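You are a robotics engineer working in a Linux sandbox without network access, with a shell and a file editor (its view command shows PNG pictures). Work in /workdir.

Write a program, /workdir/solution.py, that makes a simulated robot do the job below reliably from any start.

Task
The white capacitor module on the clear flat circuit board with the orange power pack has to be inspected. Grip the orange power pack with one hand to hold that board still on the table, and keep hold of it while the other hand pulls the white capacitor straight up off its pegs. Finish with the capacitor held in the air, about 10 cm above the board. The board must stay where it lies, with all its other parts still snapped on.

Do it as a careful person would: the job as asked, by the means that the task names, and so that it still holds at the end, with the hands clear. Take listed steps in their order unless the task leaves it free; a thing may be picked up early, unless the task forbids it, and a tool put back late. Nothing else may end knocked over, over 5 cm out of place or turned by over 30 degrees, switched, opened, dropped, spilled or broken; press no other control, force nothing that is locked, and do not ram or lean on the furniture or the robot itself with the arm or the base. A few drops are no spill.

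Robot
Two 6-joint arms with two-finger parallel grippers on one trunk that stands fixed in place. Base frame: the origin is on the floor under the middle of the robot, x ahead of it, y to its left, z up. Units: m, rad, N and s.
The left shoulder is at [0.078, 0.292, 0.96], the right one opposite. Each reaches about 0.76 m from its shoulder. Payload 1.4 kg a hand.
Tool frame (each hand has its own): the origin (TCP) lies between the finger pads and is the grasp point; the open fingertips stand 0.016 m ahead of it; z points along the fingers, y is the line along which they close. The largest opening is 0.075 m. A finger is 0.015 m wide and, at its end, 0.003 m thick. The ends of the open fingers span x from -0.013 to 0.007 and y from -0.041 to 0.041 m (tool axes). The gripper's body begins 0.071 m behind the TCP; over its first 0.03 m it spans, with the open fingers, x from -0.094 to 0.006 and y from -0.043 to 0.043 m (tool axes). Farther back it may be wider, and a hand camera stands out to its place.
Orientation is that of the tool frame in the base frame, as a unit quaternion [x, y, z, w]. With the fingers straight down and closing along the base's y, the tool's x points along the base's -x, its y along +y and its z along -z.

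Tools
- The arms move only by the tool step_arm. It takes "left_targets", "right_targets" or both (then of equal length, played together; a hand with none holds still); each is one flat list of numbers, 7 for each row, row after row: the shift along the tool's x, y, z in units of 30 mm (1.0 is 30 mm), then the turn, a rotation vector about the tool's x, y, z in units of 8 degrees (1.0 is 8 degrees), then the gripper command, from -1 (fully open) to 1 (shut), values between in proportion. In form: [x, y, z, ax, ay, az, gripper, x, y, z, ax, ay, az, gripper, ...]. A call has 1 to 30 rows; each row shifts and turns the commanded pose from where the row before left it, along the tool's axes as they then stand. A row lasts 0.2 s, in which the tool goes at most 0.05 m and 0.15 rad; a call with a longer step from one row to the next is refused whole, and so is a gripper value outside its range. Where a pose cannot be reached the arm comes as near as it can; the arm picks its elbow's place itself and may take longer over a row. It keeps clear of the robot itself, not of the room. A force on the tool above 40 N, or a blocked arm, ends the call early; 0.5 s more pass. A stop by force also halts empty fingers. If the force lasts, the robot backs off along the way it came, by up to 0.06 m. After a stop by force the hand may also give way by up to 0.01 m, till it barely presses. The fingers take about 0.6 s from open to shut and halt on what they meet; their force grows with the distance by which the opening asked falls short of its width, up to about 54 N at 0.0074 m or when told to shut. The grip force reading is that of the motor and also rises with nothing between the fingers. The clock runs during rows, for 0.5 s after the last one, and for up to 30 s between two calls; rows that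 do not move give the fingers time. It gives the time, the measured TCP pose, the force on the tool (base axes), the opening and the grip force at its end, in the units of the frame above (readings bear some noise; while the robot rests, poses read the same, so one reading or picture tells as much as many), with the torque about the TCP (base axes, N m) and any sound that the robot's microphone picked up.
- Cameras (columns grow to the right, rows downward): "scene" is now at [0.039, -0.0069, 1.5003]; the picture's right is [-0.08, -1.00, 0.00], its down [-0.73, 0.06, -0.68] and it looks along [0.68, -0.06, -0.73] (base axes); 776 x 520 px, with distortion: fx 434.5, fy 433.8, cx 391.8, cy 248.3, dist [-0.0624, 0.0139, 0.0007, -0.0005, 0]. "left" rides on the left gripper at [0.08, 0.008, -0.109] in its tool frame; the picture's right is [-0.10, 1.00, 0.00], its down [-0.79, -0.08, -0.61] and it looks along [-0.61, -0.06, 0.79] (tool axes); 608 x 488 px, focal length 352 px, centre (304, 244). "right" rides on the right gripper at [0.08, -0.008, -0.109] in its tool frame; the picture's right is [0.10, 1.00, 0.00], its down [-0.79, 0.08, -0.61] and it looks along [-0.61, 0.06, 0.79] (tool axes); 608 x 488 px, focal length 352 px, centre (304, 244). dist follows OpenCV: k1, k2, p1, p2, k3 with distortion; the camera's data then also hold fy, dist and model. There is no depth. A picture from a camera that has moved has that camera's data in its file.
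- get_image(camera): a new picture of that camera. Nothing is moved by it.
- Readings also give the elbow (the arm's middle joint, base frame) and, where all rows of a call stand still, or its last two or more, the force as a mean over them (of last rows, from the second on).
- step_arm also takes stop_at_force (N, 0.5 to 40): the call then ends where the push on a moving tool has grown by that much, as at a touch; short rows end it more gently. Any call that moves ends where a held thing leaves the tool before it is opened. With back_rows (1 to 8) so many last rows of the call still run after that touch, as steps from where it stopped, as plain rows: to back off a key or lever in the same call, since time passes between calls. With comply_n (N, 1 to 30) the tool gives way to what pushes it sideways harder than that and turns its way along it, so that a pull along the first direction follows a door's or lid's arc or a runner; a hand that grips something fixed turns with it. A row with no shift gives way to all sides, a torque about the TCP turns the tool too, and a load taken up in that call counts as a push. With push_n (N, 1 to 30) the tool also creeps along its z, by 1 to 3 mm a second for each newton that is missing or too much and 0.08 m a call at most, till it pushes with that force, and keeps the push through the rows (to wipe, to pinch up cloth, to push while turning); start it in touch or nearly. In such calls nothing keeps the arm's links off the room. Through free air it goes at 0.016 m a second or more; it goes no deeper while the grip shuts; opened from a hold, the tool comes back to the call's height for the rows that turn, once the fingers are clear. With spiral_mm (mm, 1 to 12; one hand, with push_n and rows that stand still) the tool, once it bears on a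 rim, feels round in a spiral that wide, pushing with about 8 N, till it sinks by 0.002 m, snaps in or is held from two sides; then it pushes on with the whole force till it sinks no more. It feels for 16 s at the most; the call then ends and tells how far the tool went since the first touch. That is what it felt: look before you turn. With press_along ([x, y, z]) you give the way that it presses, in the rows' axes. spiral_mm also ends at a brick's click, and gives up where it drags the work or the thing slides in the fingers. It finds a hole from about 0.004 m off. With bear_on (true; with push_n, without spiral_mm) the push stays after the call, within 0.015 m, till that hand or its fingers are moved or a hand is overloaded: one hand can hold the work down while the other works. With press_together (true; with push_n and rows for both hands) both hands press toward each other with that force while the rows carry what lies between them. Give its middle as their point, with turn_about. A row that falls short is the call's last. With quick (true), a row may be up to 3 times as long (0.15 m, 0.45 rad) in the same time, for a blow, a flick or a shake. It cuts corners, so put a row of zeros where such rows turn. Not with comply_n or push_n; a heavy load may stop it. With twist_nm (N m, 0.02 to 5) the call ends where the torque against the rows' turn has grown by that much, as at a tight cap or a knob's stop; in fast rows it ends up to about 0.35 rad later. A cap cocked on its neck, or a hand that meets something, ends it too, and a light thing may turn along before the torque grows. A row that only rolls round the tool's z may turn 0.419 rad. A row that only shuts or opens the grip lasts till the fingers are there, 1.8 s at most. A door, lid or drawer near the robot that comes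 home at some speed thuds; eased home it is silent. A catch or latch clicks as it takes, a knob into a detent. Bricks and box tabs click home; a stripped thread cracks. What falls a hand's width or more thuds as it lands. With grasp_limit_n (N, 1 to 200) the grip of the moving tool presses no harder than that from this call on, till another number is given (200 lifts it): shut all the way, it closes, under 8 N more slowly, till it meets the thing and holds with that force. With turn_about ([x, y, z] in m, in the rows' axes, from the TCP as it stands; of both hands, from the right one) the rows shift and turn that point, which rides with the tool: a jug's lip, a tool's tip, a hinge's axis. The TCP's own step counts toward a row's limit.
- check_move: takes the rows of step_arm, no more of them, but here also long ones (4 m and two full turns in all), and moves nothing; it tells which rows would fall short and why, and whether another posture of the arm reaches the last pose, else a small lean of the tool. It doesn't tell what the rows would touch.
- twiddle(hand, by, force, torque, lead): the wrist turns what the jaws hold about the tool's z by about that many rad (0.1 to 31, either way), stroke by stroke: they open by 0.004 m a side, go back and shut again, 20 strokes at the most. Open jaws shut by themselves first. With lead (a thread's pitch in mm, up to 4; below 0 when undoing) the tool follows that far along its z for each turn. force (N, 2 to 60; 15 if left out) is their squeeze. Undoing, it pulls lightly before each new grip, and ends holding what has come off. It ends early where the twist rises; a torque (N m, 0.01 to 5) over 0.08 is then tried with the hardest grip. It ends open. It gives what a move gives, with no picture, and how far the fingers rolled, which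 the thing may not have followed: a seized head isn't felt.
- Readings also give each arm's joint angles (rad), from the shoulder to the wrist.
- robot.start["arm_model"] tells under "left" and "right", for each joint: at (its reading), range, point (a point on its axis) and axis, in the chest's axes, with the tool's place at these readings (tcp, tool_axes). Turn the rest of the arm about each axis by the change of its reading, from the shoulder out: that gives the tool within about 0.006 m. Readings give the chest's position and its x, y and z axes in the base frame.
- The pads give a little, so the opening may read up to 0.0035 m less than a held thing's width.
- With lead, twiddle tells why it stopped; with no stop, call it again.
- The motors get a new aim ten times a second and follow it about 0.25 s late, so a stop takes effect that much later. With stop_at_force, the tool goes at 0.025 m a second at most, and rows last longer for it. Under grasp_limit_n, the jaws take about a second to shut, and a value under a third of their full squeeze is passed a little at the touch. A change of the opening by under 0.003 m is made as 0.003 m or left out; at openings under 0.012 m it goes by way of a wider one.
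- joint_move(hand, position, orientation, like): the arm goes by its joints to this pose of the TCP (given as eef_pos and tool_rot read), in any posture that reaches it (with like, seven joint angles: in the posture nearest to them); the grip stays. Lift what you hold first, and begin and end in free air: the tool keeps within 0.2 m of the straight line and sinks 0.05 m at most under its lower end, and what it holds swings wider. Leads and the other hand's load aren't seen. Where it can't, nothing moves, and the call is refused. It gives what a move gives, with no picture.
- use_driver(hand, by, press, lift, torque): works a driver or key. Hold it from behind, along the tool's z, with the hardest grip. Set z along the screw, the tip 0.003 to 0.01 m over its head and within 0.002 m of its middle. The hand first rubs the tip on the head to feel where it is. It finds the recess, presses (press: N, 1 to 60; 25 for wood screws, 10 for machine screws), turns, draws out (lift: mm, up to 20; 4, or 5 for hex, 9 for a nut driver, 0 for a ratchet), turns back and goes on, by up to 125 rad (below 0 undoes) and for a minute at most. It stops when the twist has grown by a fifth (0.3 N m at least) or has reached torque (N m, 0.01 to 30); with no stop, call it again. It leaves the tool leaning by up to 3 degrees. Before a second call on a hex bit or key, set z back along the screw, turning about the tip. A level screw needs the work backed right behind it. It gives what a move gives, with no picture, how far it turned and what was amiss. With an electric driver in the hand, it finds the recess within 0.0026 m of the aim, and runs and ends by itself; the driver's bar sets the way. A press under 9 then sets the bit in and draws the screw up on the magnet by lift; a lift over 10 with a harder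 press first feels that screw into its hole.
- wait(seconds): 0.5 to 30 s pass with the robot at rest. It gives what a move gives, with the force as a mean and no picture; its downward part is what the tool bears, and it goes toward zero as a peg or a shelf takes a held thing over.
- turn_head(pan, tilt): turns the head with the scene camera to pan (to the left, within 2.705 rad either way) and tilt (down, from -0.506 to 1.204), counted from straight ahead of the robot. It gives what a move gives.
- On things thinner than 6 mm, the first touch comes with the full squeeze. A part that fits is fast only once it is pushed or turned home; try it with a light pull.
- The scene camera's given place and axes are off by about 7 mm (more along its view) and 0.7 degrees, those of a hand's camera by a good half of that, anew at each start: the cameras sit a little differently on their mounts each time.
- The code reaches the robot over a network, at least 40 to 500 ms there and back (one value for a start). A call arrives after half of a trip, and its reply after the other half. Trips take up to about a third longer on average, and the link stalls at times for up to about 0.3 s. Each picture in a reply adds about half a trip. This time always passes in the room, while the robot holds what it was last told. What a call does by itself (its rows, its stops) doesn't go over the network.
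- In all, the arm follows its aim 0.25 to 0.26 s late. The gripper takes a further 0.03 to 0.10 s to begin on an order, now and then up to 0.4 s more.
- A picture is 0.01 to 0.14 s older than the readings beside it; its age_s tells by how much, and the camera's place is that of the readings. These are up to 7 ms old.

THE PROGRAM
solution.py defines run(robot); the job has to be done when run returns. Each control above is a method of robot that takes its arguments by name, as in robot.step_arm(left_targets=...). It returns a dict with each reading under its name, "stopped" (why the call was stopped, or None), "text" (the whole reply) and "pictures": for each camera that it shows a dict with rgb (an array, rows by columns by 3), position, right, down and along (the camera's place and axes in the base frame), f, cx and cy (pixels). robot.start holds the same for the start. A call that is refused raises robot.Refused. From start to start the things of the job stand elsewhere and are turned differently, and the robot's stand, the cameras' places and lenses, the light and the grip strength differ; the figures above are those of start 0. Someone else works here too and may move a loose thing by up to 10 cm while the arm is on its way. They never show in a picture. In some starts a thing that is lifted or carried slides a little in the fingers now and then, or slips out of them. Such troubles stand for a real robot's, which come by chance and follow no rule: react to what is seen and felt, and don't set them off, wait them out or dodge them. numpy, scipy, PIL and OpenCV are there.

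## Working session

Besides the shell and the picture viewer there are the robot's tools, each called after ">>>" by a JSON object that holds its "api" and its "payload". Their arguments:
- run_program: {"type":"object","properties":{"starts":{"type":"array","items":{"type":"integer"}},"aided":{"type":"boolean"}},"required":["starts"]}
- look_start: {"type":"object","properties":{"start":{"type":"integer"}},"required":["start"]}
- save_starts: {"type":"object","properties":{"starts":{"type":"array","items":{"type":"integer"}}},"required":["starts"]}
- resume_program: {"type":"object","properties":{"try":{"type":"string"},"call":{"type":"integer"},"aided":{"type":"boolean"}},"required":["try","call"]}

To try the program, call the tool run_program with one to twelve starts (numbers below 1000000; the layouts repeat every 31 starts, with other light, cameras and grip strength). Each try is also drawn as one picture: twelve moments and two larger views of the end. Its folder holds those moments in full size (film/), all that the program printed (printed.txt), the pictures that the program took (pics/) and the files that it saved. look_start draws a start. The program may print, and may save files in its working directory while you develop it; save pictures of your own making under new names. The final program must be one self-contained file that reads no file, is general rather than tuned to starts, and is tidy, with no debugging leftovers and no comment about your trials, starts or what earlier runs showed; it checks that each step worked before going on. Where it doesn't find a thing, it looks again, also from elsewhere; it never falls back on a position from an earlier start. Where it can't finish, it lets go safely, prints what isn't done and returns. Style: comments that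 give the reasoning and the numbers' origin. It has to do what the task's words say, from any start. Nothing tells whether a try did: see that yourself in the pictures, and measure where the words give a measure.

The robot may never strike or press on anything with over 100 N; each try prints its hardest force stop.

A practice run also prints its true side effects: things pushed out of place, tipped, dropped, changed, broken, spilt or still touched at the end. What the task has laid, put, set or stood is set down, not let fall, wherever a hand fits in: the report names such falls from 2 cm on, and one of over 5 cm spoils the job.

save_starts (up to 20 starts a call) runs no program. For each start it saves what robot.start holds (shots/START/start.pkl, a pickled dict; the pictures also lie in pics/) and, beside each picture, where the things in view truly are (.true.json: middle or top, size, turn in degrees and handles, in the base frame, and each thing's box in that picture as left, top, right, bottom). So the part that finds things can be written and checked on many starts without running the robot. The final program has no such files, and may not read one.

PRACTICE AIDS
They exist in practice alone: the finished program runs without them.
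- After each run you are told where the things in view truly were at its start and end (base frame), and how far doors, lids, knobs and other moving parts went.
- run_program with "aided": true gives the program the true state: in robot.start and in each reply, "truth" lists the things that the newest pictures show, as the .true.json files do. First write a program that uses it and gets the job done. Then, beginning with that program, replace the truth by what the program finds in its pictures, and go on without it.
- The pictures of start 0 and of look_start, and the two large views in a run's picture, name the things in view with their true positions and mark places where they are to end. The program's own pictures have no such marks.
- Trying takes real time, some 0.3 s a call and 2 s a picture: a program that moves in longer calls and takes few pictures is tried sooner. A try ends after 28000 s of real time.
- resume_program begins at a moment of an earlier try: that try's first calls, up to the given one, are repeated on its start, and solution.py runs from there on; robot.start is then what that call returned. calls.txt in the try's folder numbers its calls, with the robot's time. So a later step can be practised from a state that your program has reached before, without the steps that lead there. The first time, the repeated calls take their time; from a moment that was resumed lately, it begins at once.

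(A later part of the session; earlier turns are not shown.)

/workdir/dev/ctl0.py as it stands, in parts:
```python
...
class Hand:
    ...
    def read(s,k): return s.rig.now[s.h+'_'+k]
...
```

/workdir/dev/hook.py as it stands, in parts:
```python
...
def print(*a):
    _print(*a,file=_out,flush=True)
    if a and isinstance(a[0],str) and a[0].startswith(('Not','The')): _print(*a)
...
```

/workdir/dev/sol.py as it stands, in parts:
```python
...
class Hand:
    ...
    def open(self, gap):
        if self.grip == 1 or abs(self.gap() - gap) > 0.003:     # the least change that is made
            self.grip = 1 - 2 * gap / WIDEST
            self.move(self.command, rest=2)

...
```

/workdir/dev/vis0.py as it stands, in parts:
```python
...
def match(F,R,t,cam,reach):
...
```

```bash
cd /workdir && for s in 125 129 130; do echo == $s; ls runs/052_start$s/pics | grep png | tr '\n' ' '; ls runs/052_start$s/film | tr '\n' ' '; echo; done; cat runs/052_start130/calls.txt | tr '\n' ';'; cat dev/mkres.py; cat dev/summ.py
```

```text
== 125
000_left.png 000_right.png 000_scene.png 001_scene.png 005_right.png 006_left.png 009_right.png 010_left.png 014_right.png 019_right.png 032_left.png 036_left.png 041_left.png 061_left.png 064_left.png 065_left.png 00_0s.png 01_0s.png 02_7s.png 03_13s.png 04_19s.png 05_25s.png 06_37s.png 07_43s.png 08_50s.png 09_57s.png 10_63s.png 11_63s.png 
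== 129
000_left.png 000_right.png 000_scene.png 001_scene.png 005_right.png 006_left.png 009_right.png 012_right.png 013_left.png 017_right.png 023_right.png 035_left.png 039_left.png 044_left.png 064_left.png 070_left.png 071_left.png 00_0s.png 01_0s.png 02_6s.png 03_17s.png 04_26s.png 05_32s.png 06_39s.png 07_45s.png 08_50s.png 09_60s.png 10_67s.png 11_67s.png 
== 130
000_left.png 000_right.png 000_scene.png 001_scene.png 005_right.png 006_left.png 009_right.png 010_left.png 014_right.png 019_right.png 032_left.png 036_left.png 041_left.png 061_left.png 065_left.png 066_left.png 00_0s.png 01_0s.png 02_6s.png 03_17s.png 04_24s.png 05_30s.png 06_37s.png 07_43s.png 08_49s.png 09_59s.png 10_65s.png 11_65s.png 
1 0.1 s get_image;2 3.5 s check_move;3 5.7 s step_arm;4 5.8 s get_image;5 6.0 s get_image;6 6.3 s check_move;7 8.4 s step_arm;8 8.5 s get_image;9 8.9 s get_image;10 9.3 s check_move;11 11.2 s step_arm;12 11.3 s get_image;13 11.8 s check_move;14 13.2 s step_arm;15 13.3 s check_move;16 15.3 s step_arm;17 15.5 s get_image;18 17.2 s check_move;19 19.0 s step_arm;20 19.2 s check_move;21 20.6 s step_arm;22 20.7 s check_move;23 24.2 s step_arm;24 24.3 s check_move;25 26.4 s step_arm;26 26.5 s check_move;27 27.9 s step_arm;28 28.1 s get_image;29 28.5 s check_move;30 30.2 s step_arm;31 30.3 s get_image;32 30.8 s check_move;33 32.4 s step_arm;34 32.6 s check_move;35 34.6 s step_arm;36 34.7 s get_image;37 35.1 s check_move;38 37.3 s step_arm;39 37.5 s check_move;40 38.9 s step_arm;41 39.1 s check_move;42 40.7 s step_arm;43 40.8 s check_move;44 43.5 s step_arm;45 43.6 s check_move;46 45.0 s step_arm;47 45.2 s check_move;48 46.6 s step_arm;49 46.8 s check_move;50 48.8 s step_arm;51 48.9 s check_move;52 51.0 s step_arm;53 51.1 s get_image;54 51.5 s check_move;55 53.9 s step_arm;56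 54.0 s get_image;57 54.4 s get_image;58 54.8 s check_move;59 56.7 s step_arm;60 56.9 s check_move;61 59.2 s step_arm;62 59.4 s check_move;63 60.6 s step_arm;64 60.8 s check_move;65 63.0 s step_arm;66 63.1 s check_move;67 64.8 s step_arm;"""usage: mkres.py RUN CALL BODYFILE -> solution.py that resumes with the state of that moment"""
import sys,pickle,base64
sys.path.insert(0,'/workdir/dev')
import numpy as np
run,call,body=sys.argv[1],int(sys.argv[2]),open(sys.argv[3]).read()
log=pickle.load(open(f'/workdir/runs/{run}/log.pkl','rb'))
import re
trace=open(f'/workdir/runs/{run}/trace.txt').read().split('\n')
st={'start':{k:log[0][k] for k in ('arm_model','chest axes','chest position')}}
for side in('left','right'):
    d={}
    for r in log[:call+1]:
        if 'cmd_'+side in r: d['command']=r['cmd_'+side]
        if r.get('name')=='step_arm' and side+'_targets' in r['args']: d['grip']=r['args'][side+'_targets'][-1]
        if 'state' in r and r['args']['camera']==side:
            s=r['state']; d.update(origin=s['origin'],yaw=s['yaw'],sag=s['sag'],camera_place=s['place'],camera_axes=s['axes'])
    for l in trace:
        m=re.match(r'(\d+) [LR] ',l)
        if m and int(m.group(1))>call: break
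        m=re.match(r'\s+lean '+side+r' (\d+)',l)
        if m: d['lean']=int(m.group(1))
    from scipy.spatial.transform import Rotation
    c0=log[0]['pictures'][side]; R0=Rotation.from_quat(log[0][side+'_tool_rot']).as_matrix()
    d['given_place']=R0.T@(c0['position']-log[0][side+'_eef_pos'])
    st[side]=d
src=open('/workdir/dev/sol.py').read()+open('/workdir/dev/hook.py').read()
src+=f'''
import base64 as _b
_ST=_pk.loads(_b.b64decode({base64.b64encode(pickle.dumps(st))!r}))
def _job(robot):
    job=Job.__new__(Job); job.link=Link(robot); hs=[]
    for side in('right','left'):
        h=Hand.__new__(Hand); h.link,h.side=job.link,side; h.arm=Kinematics(_ST['start'],side); h.roll=8 if side=='right' else 0; h.swing=0.0; h.view=1; h.__dict__.update(_ST[side]); hs.append(h)
    job.holder,job.puller=job.hands=tuple(hs); job.lookalike=None; job.taken_from=CAP
    if hasattr(job,'begin'): job.begin()
    return job
{body}
def _run(robot): exp(_job(robot))
'''
open('/workdir/solution.py','w').write(src)
import sys,glob,re
for d in sorted(glob.glob('runs/'+sys.argv[1]+'_*')):
    L=open(d+'/trace.txt').read().split('\n'); out=[]
    for i,l in enumerate(L):
        if '!!' in l:
            m=re.search(r'(\d+) ([LR]) tip \[(.*?)\].*gap ([\d.]+) ([\d.]+)',L[i+1])
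            out.append(l.strip()[3:70]+(f' {m.group(2)} w={m.group(3).split()[2]} gap={m.group(4)} f={m.group(5)}' if m else ''))
        if l.startswith('Not'): out.append(l)
    print(d[5:],'calls',max(int(m.group(1)) for l in L for m in [re.match(r'\s*(\d+) [LR]',l)] if m),' | '.join(out))
```

View /workdir/runs/052_start130/film.png

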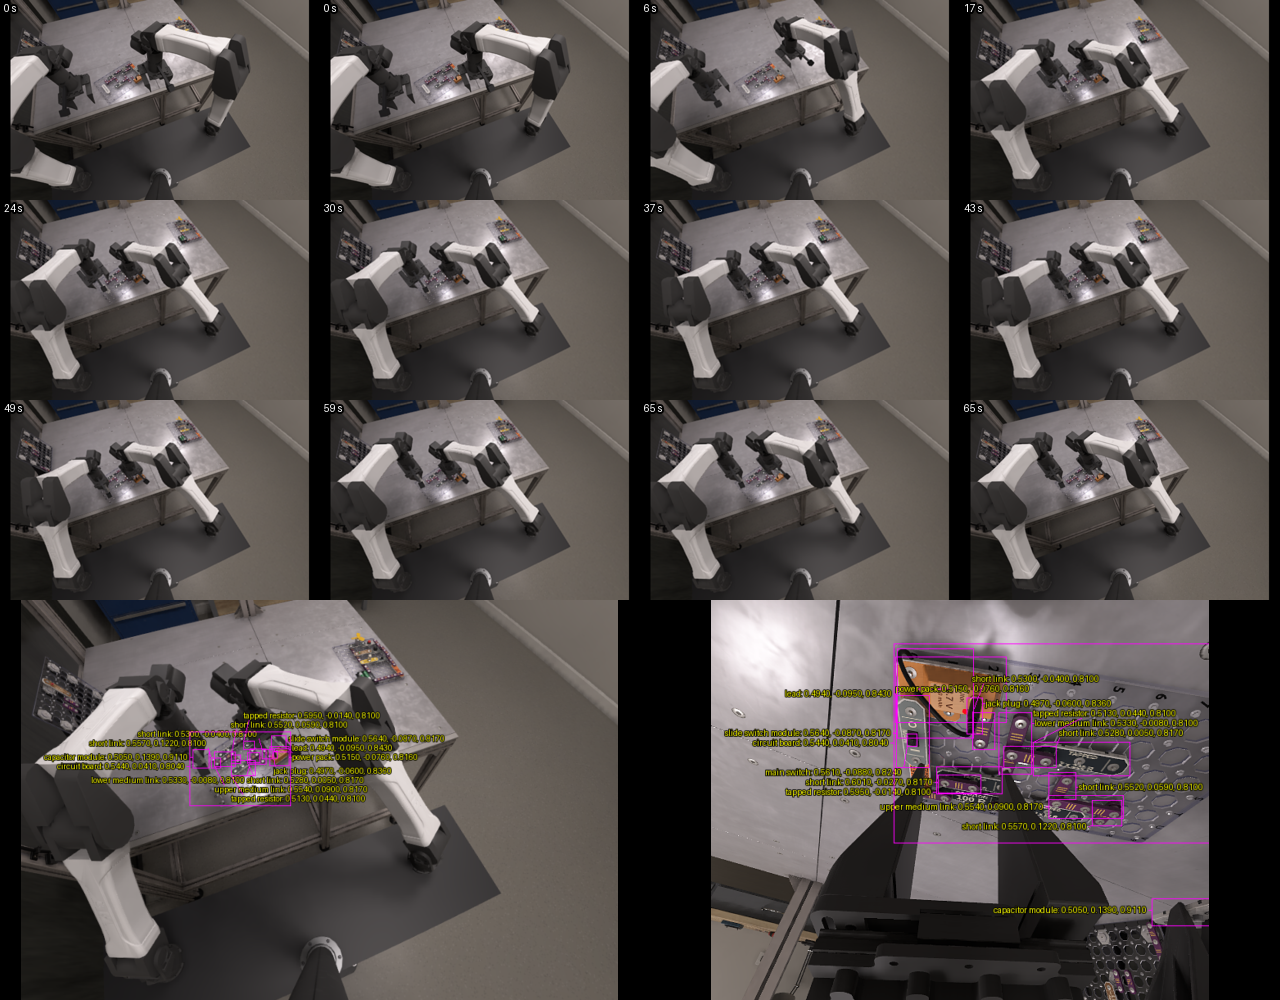

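```bash
cd /workdir && cp dev/sol.py dev/sol_v3.py && cat dev/sol.py dev/hook.py > solution.py
```

```text
(no output)
```

>>> {"api": "run_program", "payload": {"starts": [130,129,125], "aided": true}}

```text
start 130: the program ran to its end; ended at 71 s after 75 calls; force stops 0; side effects: none; picture: runs/053_start130/film.png
truly, at the start (base frame, m): power pack middle [0.508, -0.066, 0.816], turned 20.0 degrees; capacitor module middle [0.506, 0.142, 0.81], turned 20.0 degrees; lead middle [0.488, -0.085, 0.843]; jack plug middle [0.491, -0.05, 0.835], turned 20.0 degrees; tapped resistor middle [0.509, 0.054, 0.81], turned 20.0 degrees; short link middle [0.556, 0.13, 0.81], turned 20.0 degrees; upper medium link middle [0.552, 0.099, 0.817], turned 20.0 degrees; short link middle [0.524, -0.03, 0.81], turned 20.0 degrees; main switch middle [0.554, -0.079, 0.824], slid to 0.0 (shut 0.0, open 0.006); short link middle [0.548, 0.068, 0.81], turned 20.0 degrees; slide switch module middle [0.557, -0.078, 0.817], turned 20.0 degrees; short link middle [0.523, 0.014, 0.817], turned 20.0 degrees; circuit board middle [0.54, 0.05, 0.804], turned 20.0 degrees; lower medium link middle [0.528, 0.001, 0.81], turned 20.0 degrees; tapped resistor middle [0.588, 0.082, 0.81], turned 20.0 degrees; short link middle [0.602, 0.043, 0.817], turned 20.0 degrees
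truly, at the end (base frame, m): power pack middle [0.513, -0.073, 0.816], turned 21.0 degrees; capacitor module middle [0.51, 0.14, 0.914], turned 20.0 degrees; jack plug middle [0.495, -0.057, 0.836], turned 17.0 degrees; lead middle [0.492, -0.091, 0.843]; short link middle [0.529, -0.037, 0.81], turned 21.0 degrees; main switch middle [0.559, -0.085, 0.824], slid to 0.0 (shut 0.0, open 0.006); short link middle [0.526, 0.007, 0.817], turned 21.0 degrees; lower medium link middle [0.532, -0.006, 0.81], turned 21.0 degrees; slide switch module middle [0.562, -0.084, 0.817], turned 21.0 degrees; upper medium link middle [0.553, 0.093, 0.817], turned 21.0 degrees; short link middle [0.556, 0.124, 0.81], turned 21.0 degrees; tapped resistor middle [0.511, 0.046, 0.81], turned 21.0 degrees; short link middle [0.55, 0.062, 0.81], turned 21.0 degrees; short link middle [0.599, -0.025, 0.817], turned 21.0 degrees; tapped resistor middle [0.594, -0.012, 0.81], turned 21.0 degrees; tapped resistor middle [0.589, 0.077, 0.81], turned 21.0 degrees
truly, parts that move: main switch slides from 0 (shut) to 6 (open) mm: 0 at the start, 0 to 0 on the way, 0 at the end
The capacitor is held 10 cm above the board.

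start 129: the program ran to its end; ended at 64 s after 70 calls; force stops 0; side effects: none; picture: runs/053_start129/film.png
truly, at the start (base frame, m): power pack middle [0.508, -0.016, 0.816], turned 20.0 degrees; capacitor module middle [0.506, 0.192, 0.81], turned 20.0 degrees; lead middle [0.488, -0.035, 0.843]; jack plug middle [0.491, 0.0, 0.835], turned 20.0 degrees; tapped resistor middle [0.509, 0.104, 0.81], turned 20.0 degrees; short link middle [0.556, 0.18, 0.81], turned 20.0 degrees; upper medium link middle [0.552, 0.149, 0.817], turned 20.0 degrees; short link middle [0.548, 0.118, 0.81], turned 20.0 degrees; short link middle [0.523, 0.064, 0.817], turned 20.0 degrees; circuit board middle [0.54, 0.1, 0.804], turned 20.0 degrees; short link middle [0.524, 0.02, 0.81], turned 20.0 degrees; lower medium link middle [0.528, 0.051, 0.81], turned 20.0 degrees; main switch middle [0.554, -0.029, 0.824], slid to 0.0 (shut 0.0, open 0.006); tapped resistor middle [0.588, 0.132, 0.81], turned 20.0 degrees; slide switch module middle [0.557, -0.028, 0.817], turned 20.0 degrees; short link middle [0.602, 0.093, 0.817], turned 20.0 degrees
truly, at the end (base frame, m): power pack middle [0.512, -0.022, 0.816], turned 21.0 degrees; capacitor module middle [0.509, 0.19, 0.912], turned 20.0 degrees; lead middle [0.491, -0.041, 0.843]; jack plug middle [0.494, -0.006, 0.835], turned 21.0 degrees; short link middle [0.528, 0.014, 0.81], turned 21.0 degrees; main switch middle [0.558, -0.034, 0.824], slid to 0.0 (shut 0.0, open 0.006); slide switch module middle [0.561, -0.033, 0.817], turned 21.0 degrees; short link middle [0.525, 0.059, 0.817], turned 21.0 degrees; lower medium link middle [0.531, 0.046, 0.81], turned 21.0 degrees; upper medium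 link middle [0.553, 0.144, 0.817], turned 21.0 degrees; short link middle [0.556, 0.175, 0.81], turned 21.0 degrees; short link middle [0.55, 0.113, 0.81], turned 21.0 degrees; tapped resistor middle [0.51, 0.098, 0.81], turned 21.0 degrees; short link middle [0.598, 0.027, 0.817], turned 21.0 degrees; tapped resistor middle [0.589, 0.128, 0.81], turned 21.0 degrees; tapped resistor middle [0.593, 0.04, 0.81], turned 21.0 degrees
truly, parts that move: main switch slides from 0 (shut) to 6 (open) mm: 0 at the start, 0 to 0 on the way, 0 at the end
The capacitor is held 10 cm above the board.

start 125: the program ran to its end; ended at 64 s after 71 calls; force stops 0; side effects: none; picture: runs/053_start125/film.png
truly, at the start (base frame, m): power pack middle [0.508, -0.016, 0.816], turned 20.0 degrees; capacitor module middle [0.506, 0.192, 0.81], turned 20.0 degrees; tapped resistor middle [0.509, 0.104, 0.81], turned 20.0 degrees; upper medium link middle [0.552, 0.149, 0.817], turned 20.0 degrees; short link middle [0.556, 0.18, 0.81], turned 20.0 degrees; short link middle [0.548, 0.118, 0.81], turned 20.0 degrees; short link middle [0.523, 0.064, 0.817], turned 20.0 degrees; circuit board middle [0.54, 0.1, 0.804], turned 20.0 degrees; jack plug middle [0.491, 0.0, 0.835], turned 20.0 degrees; lower medium link middle [0.528, 0.051, 0.81], turned 20.0 degrees; tapped resistor middle [0.588, 0.132, 0.81], turned 20.0 degrees; short link middle [0.524, 0.02, 0.81], turned 20.0 degrees; lead middle [0.488, -0.035, 0.843]; short link middle [0.602, 0.093, 0.817], turned 20.0 degrees; tapped resistor middle [0.59, 0.044, 0.81], turned 20.0 degrees; short link middle [0.595, 0.031, 0.817], turned 20.0 degrees
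truly, at the end (base frame, m): power pack middle [0.509, -0.016, 0.816], turned 20.0 degrees; capacitor module middle [0.511, 0.192, 0.914], turned 20.0 degrees; lead middle [0.488, -0.035, 0.843]; jack plug middle [0.491, 0.001, 0.835], turned 20.0 degrees; main switch middle [0.554, -0.029, 0.824], slid to 0.0 (shut 0.0, open 0.006); short link middle [0.525, 0.02, 0.81], turned 20.0 degrees; slide switch module middle [0.557, -0.028, 0.817], turned 20.0 degrees; upper medium link middle [0.552, 0.149, 0.817], turned 20.0 degrees; lower medium link middle [0.528, 0.051, 0.81], turned 20.0 degrees; short link middle [0.556, 0.181, 0.81], turned 20.0 degrees; short link middle [0.524, 0.065, 0.817], turned 20.0 degrees; short link middle [0.549, 0.118, 0.81], turned 20.0 degrees; tapped resistor middle [0.509, 0.104, 0.81], turned 20.0 degrees; short link middle [0.595, 0.031, 0.817], turned 20.0 degrees; tapped resistor middle [0.588, 0.133, 0.81], turned 20.0 degrees; tapped resistor middle [0.591, 0.044, 0.81], turned 20.0 degrees
truly, parts that move: main switch slides from 0 (shut) to 6 (open) mm: 0 at the start, 0 to 0 on the way, 0 at the end
The capacitor is held 10 cm above the board.
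```

```bash
cd /workdir && for s in 130 129; do echo == $s; grep -E "^[0-9]+ R|!!|R look|lean right" runs/053_start$s/trace.txt | tail -22 | cut -c1-200; done; echo; tail -32 runs/053_start130/trace.txt | cut -c1-220
```

```text
== 130
   lean right 18
7 R tip [-92.9 -88.4 105.9] lag [-2.2 -2.4  2.9] rot [ 0.4 -0.1  0.3] F [-3.9 -1.8 -0.8] gap 74.9 0.1  t 8.3
   8 R look True [(37, 0.79)] cal [  83.2   -9.2 -113.2] tip [-90.1 -84.7  91.2] o [544.   46.6 798.1] yaw 18.4 sag [ 1.6 -0.1  0. ]
   lean right 16
11 R tip [-76.4 -85.5  59.5] lag [-1.9  0.8  4.5] rot [ 0.3 -0.5  0.5] F [-3.  -2.3 -0.4] gap 74.9 0.1  t 11.2
   12 R look True [(32, 0.7)] cal [  83.2   -9.2 -113.2] tip [-77.9 -84.7  58.4] o [545.   45.4 799.3] yaw 18.3 sag [ 1.6 -0.   0. ]
14 R tip [-76.9 -84.1  58.4] lag [-1.9  0.9  4.5] rot [ 0.4 -0.5  0.6] F [-3.8 -2.1 -0.2] gap 64.1 0.0  t 13.2
16 R tip [-72.8 -85.1  35.4] lag [-0.5  3.4  8. ] rot [-0.1 -0.2  0. ] F [-0.6  0.8  1.8] gap 64.1 0.0  t 15.4
   17 R look True [(25, 0.54), (24, 0.52), (24, 0.52), (8, 0.17)] cal [  83.2   -9.2 -113.2] tip [-74.  -85.   35.3] o [545.5  45.  799. ] yaw 18.3 sag [ 1.5 -0.1  0. ]
19 R tip [-73.3 -86.8  19.2] lag [0.4 3.3 8.7] rot [-0.1 -0.2 -0.2] F [-1.1  0.6  1.2] gap 64.1 0.0  t 19.1
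21 R tip [-74.6 -87.1  19.2] lag [-0.7  2.7  2. ] rot [-0.2  0.1 -0.2] F [-9.4 -5.5  0.4] gap 64.1 0.1  t 20.7
23 R tip [-73.8 -87.9  21.1] lag [0.4 2.2 3.9] rot [-0.   0.2 -0.4] F [0.9 1.4 1.5] gap 47.2 11.4  t 24.5
25 R tip [-73.8 -87.8  20.6] lag [ 0.3  2.2 15.5] rot [-0.1 -0.1 -0.5] F [4.7 3.4 7. ] gap 47.2 11.0  t 26.7
27 R tip [-73.7 -87.7  20.6] lag [ 0.3  2.3 15.5] rot [-0.1 -0.1 -0.5] F [4.1 3.8 6.2] gap 47.2 10.9  t 28.3
   !! 58 ['heard: pop']
   !! 67 ['stopped in row 7 (right hand): the held thing left the tool; the commanded pose is now the measured one']
67 R tip [-71.7 -84.1  26.1] lag [0. 0. 0.] rot [ 0.6 -0.2 -0.2] F [9.1 6.7 1.9] gap 21.2 1.0 STOP t 63.1
69 R tip [-72.4 -82.   27.3] lag [-1.2  1.7  1.2] rot [ 0.8 -0.   0. ] F [3.1 2.1 0.9] gap 29.2 0.0  t 65.4
71 R tip [-73.4 -80.5  28.9] lag [-0.2 -0.5  0.4] rot [0.7 0.1 0.2] F [-4.8 -3.7 -1.1] gap 29.2 0.2  t 66.6
73 R tip [-73.2 -81.   56.4] lag [ 0.2 -0.9 -2.1] rot [0.6 0.5 0.2] F [-8.8 -7.  -2.8] gap 29.2 0.1  t 68.8
   lean right 20
75 R tip [-87.7 -82.2  93.2] lag [ 1.2 -0.8 -6.8] rot [-0.1  1.   0. ] F [10.7  7.1  1.6] gap 29.2 0.1  t 70.6
== 129
   lean right 26
10 R tip [-90.  -87.4 107.9] lag [ 0.1 -0.5  4.9] rot [ 0.2 -0.3  0.4] F [-2.7 -2.7 -2.1] gap 75.1 0.2  t 10.1
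   11 R look True [(40, 0.87)] cal [  79.3   -6.  -108.8] tip [-79.6 -82.  113.2] o [544.4  95.8 797.9] yaw 18.1 sag [ 0.8 -0.1 -0. ]
   lean right 22
14 R tip [-75.5 -85.6  59.6] lag [-1.   1.1  4.6] rot [ 0.  -0.1  0.3] F [-6.  -4.  -0.8] gap 75.1 0.0  t 13.3
   15 R look True [(35, 0.76)] cal [  79.3   -6.  -108.8] tip [-76.9 -84.7  59.2] o [546.1  94.5 797.8] yaw 17.9 sag [0.7 0.1 0. ]
17 R tip [-75.7 -84.1  58.8] lag [-0.2  1.3  3.7] rot [0.1 0.1 0.5] F [-6.  -4.4 -0.9] gap 64.0 0.0  t 15.3
19 R tip [-73.6 -86.1  35.5] lag [0.7 2.5 7.2] rot [ 0.2 -0.5  0.1] F [1.  0.6 0.9] gap 64.0 0.1  t 17.4
   20 R look True [(23, 0.5), (23, 0.5), (22, 0.48), (0, 0.0)] cal [  79.3   -6.  -108.8] tip [-74.2 -86.5  34.9] o [546.2  94.5 798.2] yaw 17.9 sag [0.7 0.  0. ]
22 R tip [-74.8 -87.2  19.4] lag [0.7 1.8 8.4] rot [-0.  -0.  -0.3] F [ 0.7 -0.3  0.7] gap 64.0 0.0  t 20.7
24 R tip [-75.5 -87.7  20.9] lag [0.2 1.1 3.5] rot [-0.1  0.2 -0.3] F [-7.  -4.4  0.2] gap 64.0 0.1  t 22.2
26 R tip [-75.3 -87.   22.6] lag [0.2 1.8 5.2] rot [-0.1  0.3 -0.4] F [-5.9 -4.2  0.2] gap 46.2 5.8  t 25.9
28 R tip [-75.  -87.5  21.9] lag [ 0.7  1.4 15.3] rot [ 0.   0.3 -0.3] F [1.2 2.1 6.6] gap 46.2 5.6  t 27.8
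30 R tip [-75.  -87.5  22.1] lag [ 0.7  1.5 15.5] rot [-0.1  0.3 -0.4] F [2.4 2.1 5.3] gap 45.9 13.5  t 29.4
   !! 53 ['heard: pop']
   !! 62 ['stopped in row 7 (right hand): the held thing left the tool; the commanded pose is now the measured one']
62 R tip [-73.2 -84.6  24.7] lag [0. 0. 0.] rot [ 0.4 -0.1 -0.1] F [-4.5 -3.1 -0.5] gap 31.3 0.0 STOP t 57.4
64 R tip [-73.  -83.7  25. ] lag [-0.1  0.9  0.3] rot [ 0.5 -0.2 -0. ] F [ 0.6  0.2 -0.3] gap 39.4 0.1  t 58.9
66 R tip [-73.1 -83.2  24.3] lag [-0.2 -0.5 -1. ] rot [ 0.5 -0.3 -0. ] F [-0.6 -0.9  0.3] gap 39.4 0.0  t 59.8
68 R tip [-75.4 -83.7  45.4] lag [-2.  -1.5 -9.8] rot [ 0.2  0.6 -0. ] F [ 1.2  0.5 -1.4] gap 39.4 0.0  t 62.0
   lean right 24
70 R tip [-88.7 -84.9  92.9] lag [ 2.1 -0.5 -7.1] rot [-0.2  0.4  0.1] F [1.9 0.5 0.4] gap 39.4 0.0  t 63.7

       [('capac', [0.507, 0.141, 0.81], 20.0, 0), ('circu', [0.541, 0.049, 0.804], 20.0, 0), ('power', [0.509, -0.067, 0.816], 20.0, 0)]
50 L tip [-3.  98.1  5.1] lag [-3.   1.6 12.6] rot [ 0.  -0.1  0.2] F [-4.3  0.9  6.8] gap 22.3 1.8  t 45.5
       [('capac', [0.507, 0.141, 0.81], 20.0, 0), ('circu', [0.541, 0.049, 0.804], 20.0, 0), ('power', [0.509, -0.067, 0.816], 20.0, 0)]
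52 L tip [-2.9 97.9  5.3] lag [-2.9  1.5 12.8] rot [-0.1 -0.2 -0. ] F [-4.   2.7  4.9] gap 22.0 5.1  t 48.1
       [('capac', [0.507, 0.141, 0.81], 20.0, 0), ('circu', [0.541, 0.049, 0.804], 20.0, 0), ('power', [0.509, -0.067, 0.816], 20.0, 0)]
54 L tip [-2.7 98.1  5.3] lag [-2.8  1.7 12.8] rot [ 0.  -0.3  0.1] F [ 0.6 -0.7  5.7] gap 21.6 19.1  t 49.7
       [('capac', [0.507, 0.141, 0.81], 20.0, 0), ('circu', [0.541, 0.049, 0.804], 20.0, 0), ('power', [0.51, -0.067, 0.816], 20.0, 0)]
56 L tip [-3.  97.6  5.3] lag [-2.9  1.2 12.8] rot [-0.1 -0.2 -0. ] F [-2.7  0.1  5.7] gap 21.2 53.5  t 51.2
       [('capac', [0.507, 0.141, 0.81], 20.0, 0), ('circu', [0.541, 0.049, 0.804], 20.0, 0), ('power', [0.51, -0.067, 0.816], 20.0, 0)]
   !! 58 ['heard: pop']
58 L tip [-4.6 98.7 13. ] lag [ 1.1 -0.7 -5.1] rot [-0.  -0.1 -0.2] F [ 0.6 -0.5 -3.2] gap 21.2 52.9  t 53.4
       [('capac', [0.505, 0.142, 0.816], 20.0, 0), ('circu', [0.541, 0.049, 0.804], 20.0, 0), ('power', [0.51, -0.067, 0.816], 20.0, 0)]
60 L tip [ -9.2 102.6  27.5] lag [ -4.2   1.2 -10.7] rot [ 1.   0.9 -0.3] F [-0.5  0.  -1.9] gap 21.2 53.2  t 55.6
       [('capac', [0.5, 0.144, 0.831], 20.0, 2), ('circu', [0.541, 0.049, 0.804], 20.0, 0), ('power', [0.51, -0.067, 0.816], 20.0, 0)]
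   61 L look True [(15, 0.79)] cal [  77.1    8.5 -104.9] tip [ -8.8 103.1  26.1] o [540.4  47.  801.2] yaw 19.2 sag [-0.6  1.3  0. ]
63 L tip [ -0.4  95.9 108.6] lag [-1.   0.4 -7. ] rot [-0.4 -0.1 -0.5] F [-0.9  0.1 -1. ] gap 21.2 53.1  t 58.5
       [('capac', [0.51, 0.14, 0.914], 20.0, 0), ('circu', [0.541, 0.049, 0.804], 20.0, 0), ('power', [0.51, -0.067, 0.816], 20.0, 0)]
   64 L look True [(29, 0.94)] cal [  77.1    8.5 -104.9] tip [ -0.   95.9 109. ] o [540.   46.8 800.7] yaw 19.1 sag [-0.3  1.   0. ]
   65 L look True [(29, 0.94)] cal [  77.1    8.5 -104.9] tip [ -0.3  95.8 109.1] o [540.2  47.1 800.7] yaw 19.0 sag [-0.2  0.9  0. ]
   !! 67 ['stopped in row 7 (right hand): the held thing left the tool; the commanded pose is now the measured one']
67 R tip [-71.7 -84.1  26.1] lag [0. 0. 0.] rot [ 0.6 -0.2 -0.2] F [9.1 6.7 1.9] gap 21.2 1.0 STOP t 63.1
       [('capac', [0.51, 0.14, 0.914], 20.0, 0), ('circu', [0.543, 0.043, 0.804], 22.0, 0), ('power', [0.514, -0.075, 0.816], 22.0, 0)]
69 R tip [-72.4 -82.   27.3] lag [-1.2  1.7  1.2] rot [ 0.8 -0.   0. ] F [3.1 2.1 0.9] gap 29.2 0.0  t 65.4
       [('capac', [0.51, 0.14, 0.914], 20.0, 0), ('circu', [0.542, 0.044, 0.804], 21.0, 0), ('power', [0.513, -0.073, 0.816], 21.0, 0)]
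71 R tip [-73.4 -80.5  28.9] lag [-0.2 -0.5  0.4] rot [0.7 0.1 0.2] F [-4.8 -3.7 -1.1] gap 29.2 0.2  t 66.6
       [('capac', [0.51, 0.14, 0.914], 20.0, 0), ('circu', [0.542, 0.044, 0.804], 21.0, 0), ('power', [0.513, -0.073, 0.816], 21.0, 0)]
73 R tip [-73.2 -81.   56.4] lag [ 0.2 -0.9 -2.1] rot [0.6 0.5 0.2] F [-8.8 -7.  -2.8] gap 29.2 0.1  t 68.8
       [('capac', [0.51, 0.14, 0.914], 20.0, 0), ('circu', [0.542, 0.044, 0.804], 21.0, 0), ('power', [0.513, -0.073, 0.816], 21.0, 0)]
   lean right 20
75 R tip [-87.7 -82.2  93.2] lag [ 1.2 -0.8 -6.8] rot [-0.1  1.   0. ] F [10.7  7.1  1.6] gap 29.2 0.1  t 70.6
       [('capac', [0.51, 0.14, 0.914], 20.0, 0), ('power', [0.513, -0.073, 0.816], 21.0, 0)]
The capacitor is held 10 cm above the board.
```

```bash
cd /workdir && cat > dev/packstat.py <<'E'
import sys,glob,re
for d in sorted(sum([glob.glob('runs/'+a+'_*') for a in sys.argv[1:]],[])):
    try: L=open(d+'/trace.txt').read().split('\n')
    except: continue
    R=[]
    for i,l in enumerate(L):
        m=re.match(r'(\d+) R tip \[(.*?)\] lag \[(.*?)\].*gap ([\d.]+) ([-\d.]+)',l)
        if m: R.append((int(m.group(1)),[float(x) for x in m.group(2).split()],[float(x) for x in m.group(3).split()],float(m.group(4)),float(m.group(5)),'!!' in L[i-1] and L[i-1].strip()[7:30]))
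    for k in range(2,len(R)-2):
        if R[k][3]<59 and R[k-1][3]>62 and R[k][1][2]<32:
            seq=[]
            for j in range(k-2,min(k+6,len(R))):
                r=R[j]; seq.append(f'w{r[1][2]:4.1f} g{r[3]:4.1f}'+(' POP' if r[5] and 'pop' in r[5] else ' LEFT' if r[5] else ''))
            print(d[5:].ljust(13),f'u{R[k][1][0]:5.1f} v{R[k][1][1]:5.1f}',' | '.join(seq))
E
python dev/packstat.py 030 031 046 047 048 049 053; cat dev/e14.py
```

```text
030_start60   u-75.6 v-87.5 w13.6 g64.0 | w17.2 g64.0 | w18.5 g48.9 | w17.7 g48.9 | w17.7 g48.7 | w15.6 g63.8 | w18.1 g63.8 | w50.7 g63.8
030_start61   u-75.7 v-87.5 w14.8 g64.0 | w16.9 g64.0 | w17.3 g53.2 | w16.2 g52.9 | w16.2 g52.7 | w14.0 g63.7 | w17.1 g63.6 | w45.5 g63.6
030_start62   u-74.9 v-87.1 w22.5 g64.0 | w16.6 g64.0 | w16.2 g52.5 | w15.8 g52.5 | w15.8 g52.5 | w12.8 g63.6 | w18.2 g63.6 | w46.3 g63.6
030_start63   u-74.2 v-86.9 w14.4 g63.9 | w18.1 g63.9 | w18.3 g48.6 | w17.4 g48.6 | w17.3 g48.3 | w11.7 g64.5 | w13.2 g64.2 | w40.3 g64.2
030_start64   u-75.5 v-87.7 w37.0 g64.0 | w17.8 g64.0 | w13.9 g54.5 | w13.7 g54.5 | w13.6 g54.3 | w12.3 g64.4 | w15.5 g64.4 | w46.3 g64.4
030_start84   u-73.6 v-87.7 w34.8 g63.9 | w17.3 g63.9 | w13.9 g54.5 | w13.5 g54.5 | w13.5 g54.3 | w10.7 g64.2 | w16.6 g64.2 | w43.0 g64.2
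031_start65   u-77.4 v-88.7 w18.4 g64.1 | w17.7 g64.1 | w17.5 g49.6 | w16.7 g49.6 | w16.7 g49.6 | w17.2 g49.6 | w18.1 g57.4 | w18.4 g57.4
031_start66   u-76.7 v-87.6 w17.5 g64.0 | w17.5 g64.0 | w17.5 g49.3 | w16.8 g49.3 | w16.9 g49.3 | w17.7 g49.3 | w18.3 g57.2 | w20.3 g57.2
031_start73   u-75.7 v-87.1 w15.5 g64.0 | w15.6 g64.0 | w15.5 g53.8 | w15.0 g53.8 | w15.0 g53.8 | w15.4 g53.8 | w16.2 g61.6 | w16.6 g61.6
031_start76   u-75.9 v-87.4 w19.3 g64.0 | w19.4 g64.0 | w19.5 g47.7 | w18.6 g47.7 | w18.6 g47.7 | w19.4 g47.7 | w19.5 g55.9 | w21.2 g55.9
031_start81   u-76.3 v-87.0 w17.9 g64.0 | w16.9 g64.0 | w12.2 g55.0 | w11.0 g55.0 | w11.0 g55.0 | w11.5 g55.0 | w11.9 g63.0 | w15.1 g63.0
031_start82   u-75.2 v-87.0 w16.1 g64.0 | w16.4 g64.0 | w14.6 g54.3 | w13.8 g54.3 | w13.8 g54.3 | w14.6 g54.3 | w14.6 g62.3 | w13.4 g62.3
047_start81   u-74.6 v-86.3 w15.8 g64.0 | w15.8 g64.0 | w15.0 g53.5 | w14.0 g53.5 | w14.0 g53.5 | w14.9 g53.5 | w14.8 g61.5 | w14.7 g61.5
047_start81   u-76.0 v-87.0 w16.6 g64.3 | w15.4 g64.3 | w15.4 g53.5 | w14.4 g53.5 | w14.4 g53.2 | w15.0 g53.2 | w15.9 g61.2 | w13.2 g61.2
047_start81   u-75.5 v-86.7 w15.8 g64.5 | w15.9 g64.5 | w18.3 g48.8 | w17.8 g48.8 | w17.8 g48.8 | w18.3 g48.8 | w19.3 g56.8 | w19.2 g56.8
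047_start81   u-75.6 v-87.5 w16.6 g63.8 | w13.9 g63.8 | w13.8 g54.5 | w12.8 g54.5 | w12.8 g54.5 | w13.4 g54.5 | w13.3 g62.5 | w13.1 g62.5
047_start81   u-75.9 v-87.3 w18.3 g62.5 | w21.3 g62.5 | w21.7 g46.5 | w21.4 g46.5 | w21.2 g46.5 | w21.8 g46.5 | w21.9 g54.5 | w18.4 g54.5
047_start81   u-74.4 v-86.9 w17.2 g63.5 | w13.1 g63.5 | w14.7 g54.0 | w13.3 g54.0 | w13.5 g54.0 | w14.0 g54.0 | w14.0 g62.0 | w14.9 g62.0
047_start81   u-74.8 v-87.3 w17.8 g63.5 | w17.8 g63.5 | w19.6 g48.0 | w18.8 g48.0 | w18.8 g48.0 | w19.6 g48.0 | w19.6 g56.0 | w22.3 g56.0
048_start76   u-76.7 v-87.6 w18.4 g64.0 | w18.7 g64.0 | w20.2 g47.7 | w19.3 g47.4 | w19.2 g47.4 | w20.2 g47.4 | w20.1 g55.1 | w18.5 g55.1
048_start76   u-76.3 v-87.4 w16.1 g62.9 | w16.0 g62.9 | w17.3 g49.6 | w16.5 g49.6 | w16.5 g49.2 | w17.2 g49.2 | w17.1 g57.3 | w12.2 g57.3
048_start76   u-77.2 v-88.2 w16.8 g62.9 | w16.9 g62.9 | w16.9 g49.6 | w16.3 g49.6 | w16.2 g49.2 | w17.1 g49.2 | w17.7 g57.3 | w14.2 g57.3
048_start76   u-76.4 v-86.3 w15.0 g62.9 | w15.2 g62.9 | w16.1 g53.3 | w15.1 g53.3 | w15.2 g53.3 | w15.9 g53.3 | w16.0 g61.1 | w13.6 g61.1
048_start76   u-76.6 v-87.4 w16.2 g62.9 | w16.1 g62.9 | w17.1 g49.6 | w16.5 g49.6 | w16.4 g49.6 | w17.1 g49.6 | w17.7 g57.3 | w18.2 g57.3
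048_start76   u-76.4 v-87.3 w16.2 g62.9 | w16.1 g62.9 | w15.7 g53.3 | w14.4 g53.3 | w14.5 g53.3 | w15.2 g53.3 | w15.1 g61.4 | w13.2 g61.4
048_start76   u-75.8 v-87.5 w17.9 g62.9 | w17.8 g62.9 | w17.4 g49.6 | w16.2 g49.6 | w16.3 g49.2 | w17.1 g49.2 | w17.4 g57.3 | w18.0 g57.3
048_start76   u-75.9 v-85.4 w16.8 g62.9 | w16.9 g62.9 | w17.4 g49.6 | w16.5 g49.6 | w16.7 g49.2 | w17.6 g49.2 | w17.5 g57.3 | w13.8 g57.3
048_start76   u-77.3 v-86.9 w16.8 g64.4 | w16.8 g64.4 | w17.1 g49.6 | w16.2 g49.6 | w16.2 g49.6 | w16.9 g49.6 | w18.1 g57.3 | w17.7 g57.3
048_start76   u-76.1 v-87.5 w15.0 g64.4 | w15.0 g64.4 | w15.2 g53.6 | w14.4 g53.6 | w14.5 g53.3 | w15.4 g53.3 | w15.4 g61.1 | w13.7 g61.1
048_start76   u-76.1 v-87.1 w18.4 g62.9 | w18.6 g62.9 | w18.7 g48.5 | w17.9 g48.5 | w17.9 g48.5 | w18.6 g48.5 | w18.5 g56.2 | w17.8 g56.2
048_start76   u-74.3 v-87.0 w15.1 g62.9 | w14.9 g62.9 | w13.9 g54.4 | w12.5 g54.4 | w12.5 g54.4 | w13.0 g54.4 | w13.0 g62.2 | w13.4 g62.2
049_start32   u-73.3 v-86.9 w18.1 g64.1 | w19.2 g64.1 | w17.2 g49.3 | w16.5 g49.3 | w16.5 g49.3 | w17.5 g49.3 | w17.2 g57.4 | w17.7 g57.1
049_start34   u-76.3 v-87.9 w16.2 g64.0 | w16.3 g64.0 | w17.1 g49.2 | w16.5 g49.2 | w16.6 g49.2 | w17.4 g49.2 | w17.3 g57.2 | w17.1 g57.2
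049_start35   u-74.6 v-87.5 w16.4 g64.0 | w16.6 g64.0 | w17.7 g49.5 | w17.0 g49.5 | w17.0 g49.2 | w17.6 g49.2 | w17.8 g57.1 | w18.6 g57.1
049_start36   u-74.2 v-87.5 w18.1 g64.0 | w18.1 g64.0 | w20.2 g48.1 | w19.6 g48.1 | w19.7 g48.1 | w20.1 g48.1 | w20.3 g56.1 | w19.7 g56.1
053_start125  u-75.6 v-87.9 w16.0 g64.0 | w16.0 g64.0 | w17.0 g49.4 | w16.3 g49.4 | w16.4 g49.1 | w17.9 g48.5 | w18.0 g56.5 | w16.7 g56.5
053_start129  u-75.3 v-87.0 w19.4 g64.0 | w20.9 g64.0 | w22.6 g46.2 | w21.9 g46.2 | w22.1 g45.9 | w24.7 g31.3 LEFT | w25.0 g39.4 | w24.3 g39.4
053_start130  u-73.8 v-87.9 w19.2 g64.1 | w19.2 g64.1 | w21.1 g47.2 | w20.6 g47.2 | w20.6 g47.2 | w26.1 g21.2 LEFT | w27.3 g29.2 | w28.9 g29.2
_TRUTH=False
def exp(job):
    h=job.holder; L=job.link; rng=np.random.default_rng(SEED)
    for k in range(N):
        place=PACK+rng.uniform(-1,1,3)*[0.001,0.0007,0.001]+[0,0,DW*1e-3]
        if k:
            h.settle(above(place,0.05),[0.012,0.006,0.012],step=0.005,tries=3)
            h.move(h.goal(above(place,0.032)),step=0.005)
            h.settle(above(place,0.032),[0.006,0.003,0.006],step=0.005,tries=3)
            if k%3==0: h.look(tilt_doubt=0.01)
        ok=h.settle(place,[0.003,0.0015,0.002],step=0.004,tries=8)
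        out=[int(ok),h.tip()*1e3,round((h.pose()[0]-h.command[0])[2]*1e3)]
        def note(n): out.append(f'{n}{L.unsnapped} {h.gap()*1e3:.1f} '+' '.join(f'{x*1e3:.1f}' for x in h.tip()[[0,2]]))
        relax(h); note('r')
        h.squeeze(10); note('s')
        h.bear(0.016); h.squeeze(15); note('b')
        _print(k,*out)
        if L.unsnapped: break
        h.relax(); h.open(min(h.gap()+0.008,WIDEST)); h.rise(0.03,0.005); h.open(WIDEST); h.open(PACK_OPENING)
        if L.unsnapped: _print('popped on release'); break
```

```bash
cd /workdir && python dev/packstat.py 015 025 045 | cut -c1-150; ls runs | cut -d_ -f1 | uniq -c | tr '\n' ' '
```

```text
015_start40   u-83.2 v-89.2 w32.9 g64.0 | w13.2 g64.0 | w13.1 g53.4 | w13.1 g53.0 | w12.5 g53.0 | w13.2 g53.0 | w13.0 g64.0 | w13.9 g64.0
015_start41   u-82.3 v-89.8 w18.2 g64.0 | w13.1 g64.0 | w13.5 g53.2 | w13.5 g52.9 | w12.6 g52.9 | w14.2 g52.4 POP | w14.2 g64.5 | w15.8 g64.5
015_start42   u-84.4 v-89.9 w12.9 g63.9 | w13.1 g64.0 | w12.9 g53.2 | w15.7 g51.9 POP | w15.1 g51.9 | w15.7 g51.9 | w14.2 g63.9 | w15.0 g63.9
015_start43   u-84.1 v-88.6 w31.2 g63.9 | w14.8 g63.9 | w13.1 g56.4 | w13.1 g56.1 | w12.6 g56.1 | w12.9 g55.8 | w12.9 g63.9 | w14.2 g63.9
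015_start44   u-82.9 v-89.7 w30.9 g64.0 | w14.5 g64.0 | w13.5 g53.1 | w13.6 g53.0 | w13.1 g53.0 | w13.7 g53.0 | w13.6 g63.8 | w15.0 g63.8
015_start45   u-81.1 v-89.1 w33.4 g64.0 | w13.6 g64.0 | w12.9 g56.4 | w14.8 g52.3 POP | w13.9 g52.3 | w14.6 g52.1 | w14.6 g64.1 | w14.3 g64.1
015_start46   u-82.7 v-88.9 w34.4 g64.0 | w14.5 g64.0 | w13.5 g53.2 | w13.5 g52.9 | w13.0 g52.9 | w13.5 g52.9 | w13.4 g64.0 | w14.8 g64.0
015_start47   u-83.5 v-89.8 w36.0 g64.1 | w13.2 g64.1 | w12.7 g56.3 | w12.7 g56.0 | w12.1 g56.0 | w12.9 g56.0 | w12.6 g64.1 | w13.4 g64.1
015_start48   u-82.6 v-90.9 w33.3 g64.0 | w14.4 g64.0 | w13.8 g52.9 | w13.8 g52.9 | w13.2 g52.9 | w14.0 g52.7 | w14.0 g63.8 | w16.3 g63.8
015_start49   u-82.4 v-89.2 w17.0 g64.0 | w13.6 g64.0 | w13.6 g56.3 | w13.6 g56.0 | w13.2 g56.0 | w13.6 g55.6 | w13.5 g63.7 | w16.6 g63.7
015_start50   u-85.0 v-90.3 w12.5 g63.9 | w13.4 g63.9 | w13.6 g53.1 | w15.5 g51.9 POP | w14.8 g51.9 | w16.3 g51.9 | w15.6 g63.6 | w15.3 g63.9
015_start51   u-83.1 v-90.1 w21.8 g64.0 | w14.9 g64.0 | w13.5 g52.8 POP | w15.6 g51.8 | w15.0 g51.8 | w16.1 g51.8 | w16.5 g63.7 | w13.4 g63.7
025_start52   u-81.5 v-88.8 w12.9 g64.0 | w12.0 g63.8 | w12.6 g56.0 | w12.6 g56.0 | w13.0 g56.2 | w12.8 g64.1 | w14.2 g64.1 | w41.5 g64.1
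025_start53   u-79.8 v-89.8 w14.0 g63.9 | w13.0 g63.9 | w13.3 g53.1 POP | w13.3 g52.9 | w13.6 g52.9 | w13.3 g63.7 | w14.0 g63.7 | w39.1 g63.7
025_start54   u-82.0 v-88.6 w14.1 g64.1 | w13.0 g64.1 | w13.1 g56.5 | w13.2 g56.2 | w13.4 g56.2 | w14.3 g64.1 | w16.1 g64.1 | w44.3 g64.1
025_start55   u-80.3 v-88.8 w15.9 g64.0 | w12.8 g64.0 | w13.1 g55.9 | w13.1 g55.9 | w13.5 g56.0 | w13.4 g63.9 | w16.7 g64.0 | w42.3 g64.0
025_start56   u-81.9 v-90.0 w15.1 g64.0 | w12.2 g64.0 | w12.2 g58.5 | w12.7 g52.5 | w13.2 g52.5 | w13.5 g63.6 | w14.4 g63.6 | w42.0 g63.6
025_start57   u-81.7 v-89.2 w12.2 g64.0 | w10.6 g64.0 | w10.8 g56.4 | w10.7 g56.2 | w14.0 g51.7 LEFT | w12.6 g63.7 | w11.8 g63.7 | w45.6 g63.7
025_start58   u-80.9 v-88.9 w13.2 g64.1 | w12.2 g64.1 | w12.6 g56.0 | w12.7 g56.0 | w13.5 g56.0 | w13.4 g63.8 | w15.3 g63.8 | w45.3 g63.8
025_start59   u-81.5 v-89.8 w15.8 g64.0 | w12.3 g63.8 | w13.0 g53.4 | w13.0 g52.8 | w13.3 g52.8 | w13.4 g63.8 | w13.9 g63.8 | w41.7 g63.8
045_start31   u-74.7 v-87.7 w19.5 g64.0 | w17.0 g64.0 | w16.5 g53.0 | w15.7 g53.0 | w15.8 g53.0 | w16.1 g53.0 | w13.9 g61.0 | w13.4 g61.0
045_start32   u-73.3 v-87.6 w17.3 g64.1 | w12.8 g64.1 | w 9.7 g55.4 POP | w 8.4 g55.4 | w 8.5 g55.4 | w 9.1 g55.4 | w 8.2 g63.6 | w 7.4 g63.6
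045_start33   u-76.2 v-86.7 w16.3 g64.1 | w16.4 g64.1 | w14.4 g54.4 | w13.9 g54.4 | w14.0 g54.4 | w14.4 g54.4 | w14.0 g62.3 | w17.2 g62.3
045_start34   u-76.1 v-89.1 w16.1 g64.0 | w12.4 g64.0 | w10.4 g55.1 POP | w 9.5 g55.1 | w 9.5 g55.1 | w10.1 g55.1 | w 9.6 g63.1 | w 8.4 g63.1
      1 003       1 004       1 005       1 006       3 007       3 008       1 009       1 010       1 011       1 012       1 013       8 014      12 015       1 016       1 017       1 018       1 019       1 020       1 021       1 022       1 023       1 024       8 025       1 026       1 027       1 028       1 029       6 030       6 031       1 032       1 033       1 034       1 035       1 036       1 037       1 038       1 039       1 040       1 041       1 042       1 043       1 044       4 045       1 046       1 047       1 048       4 049      12 050      12 051       7 052       3 053 
```

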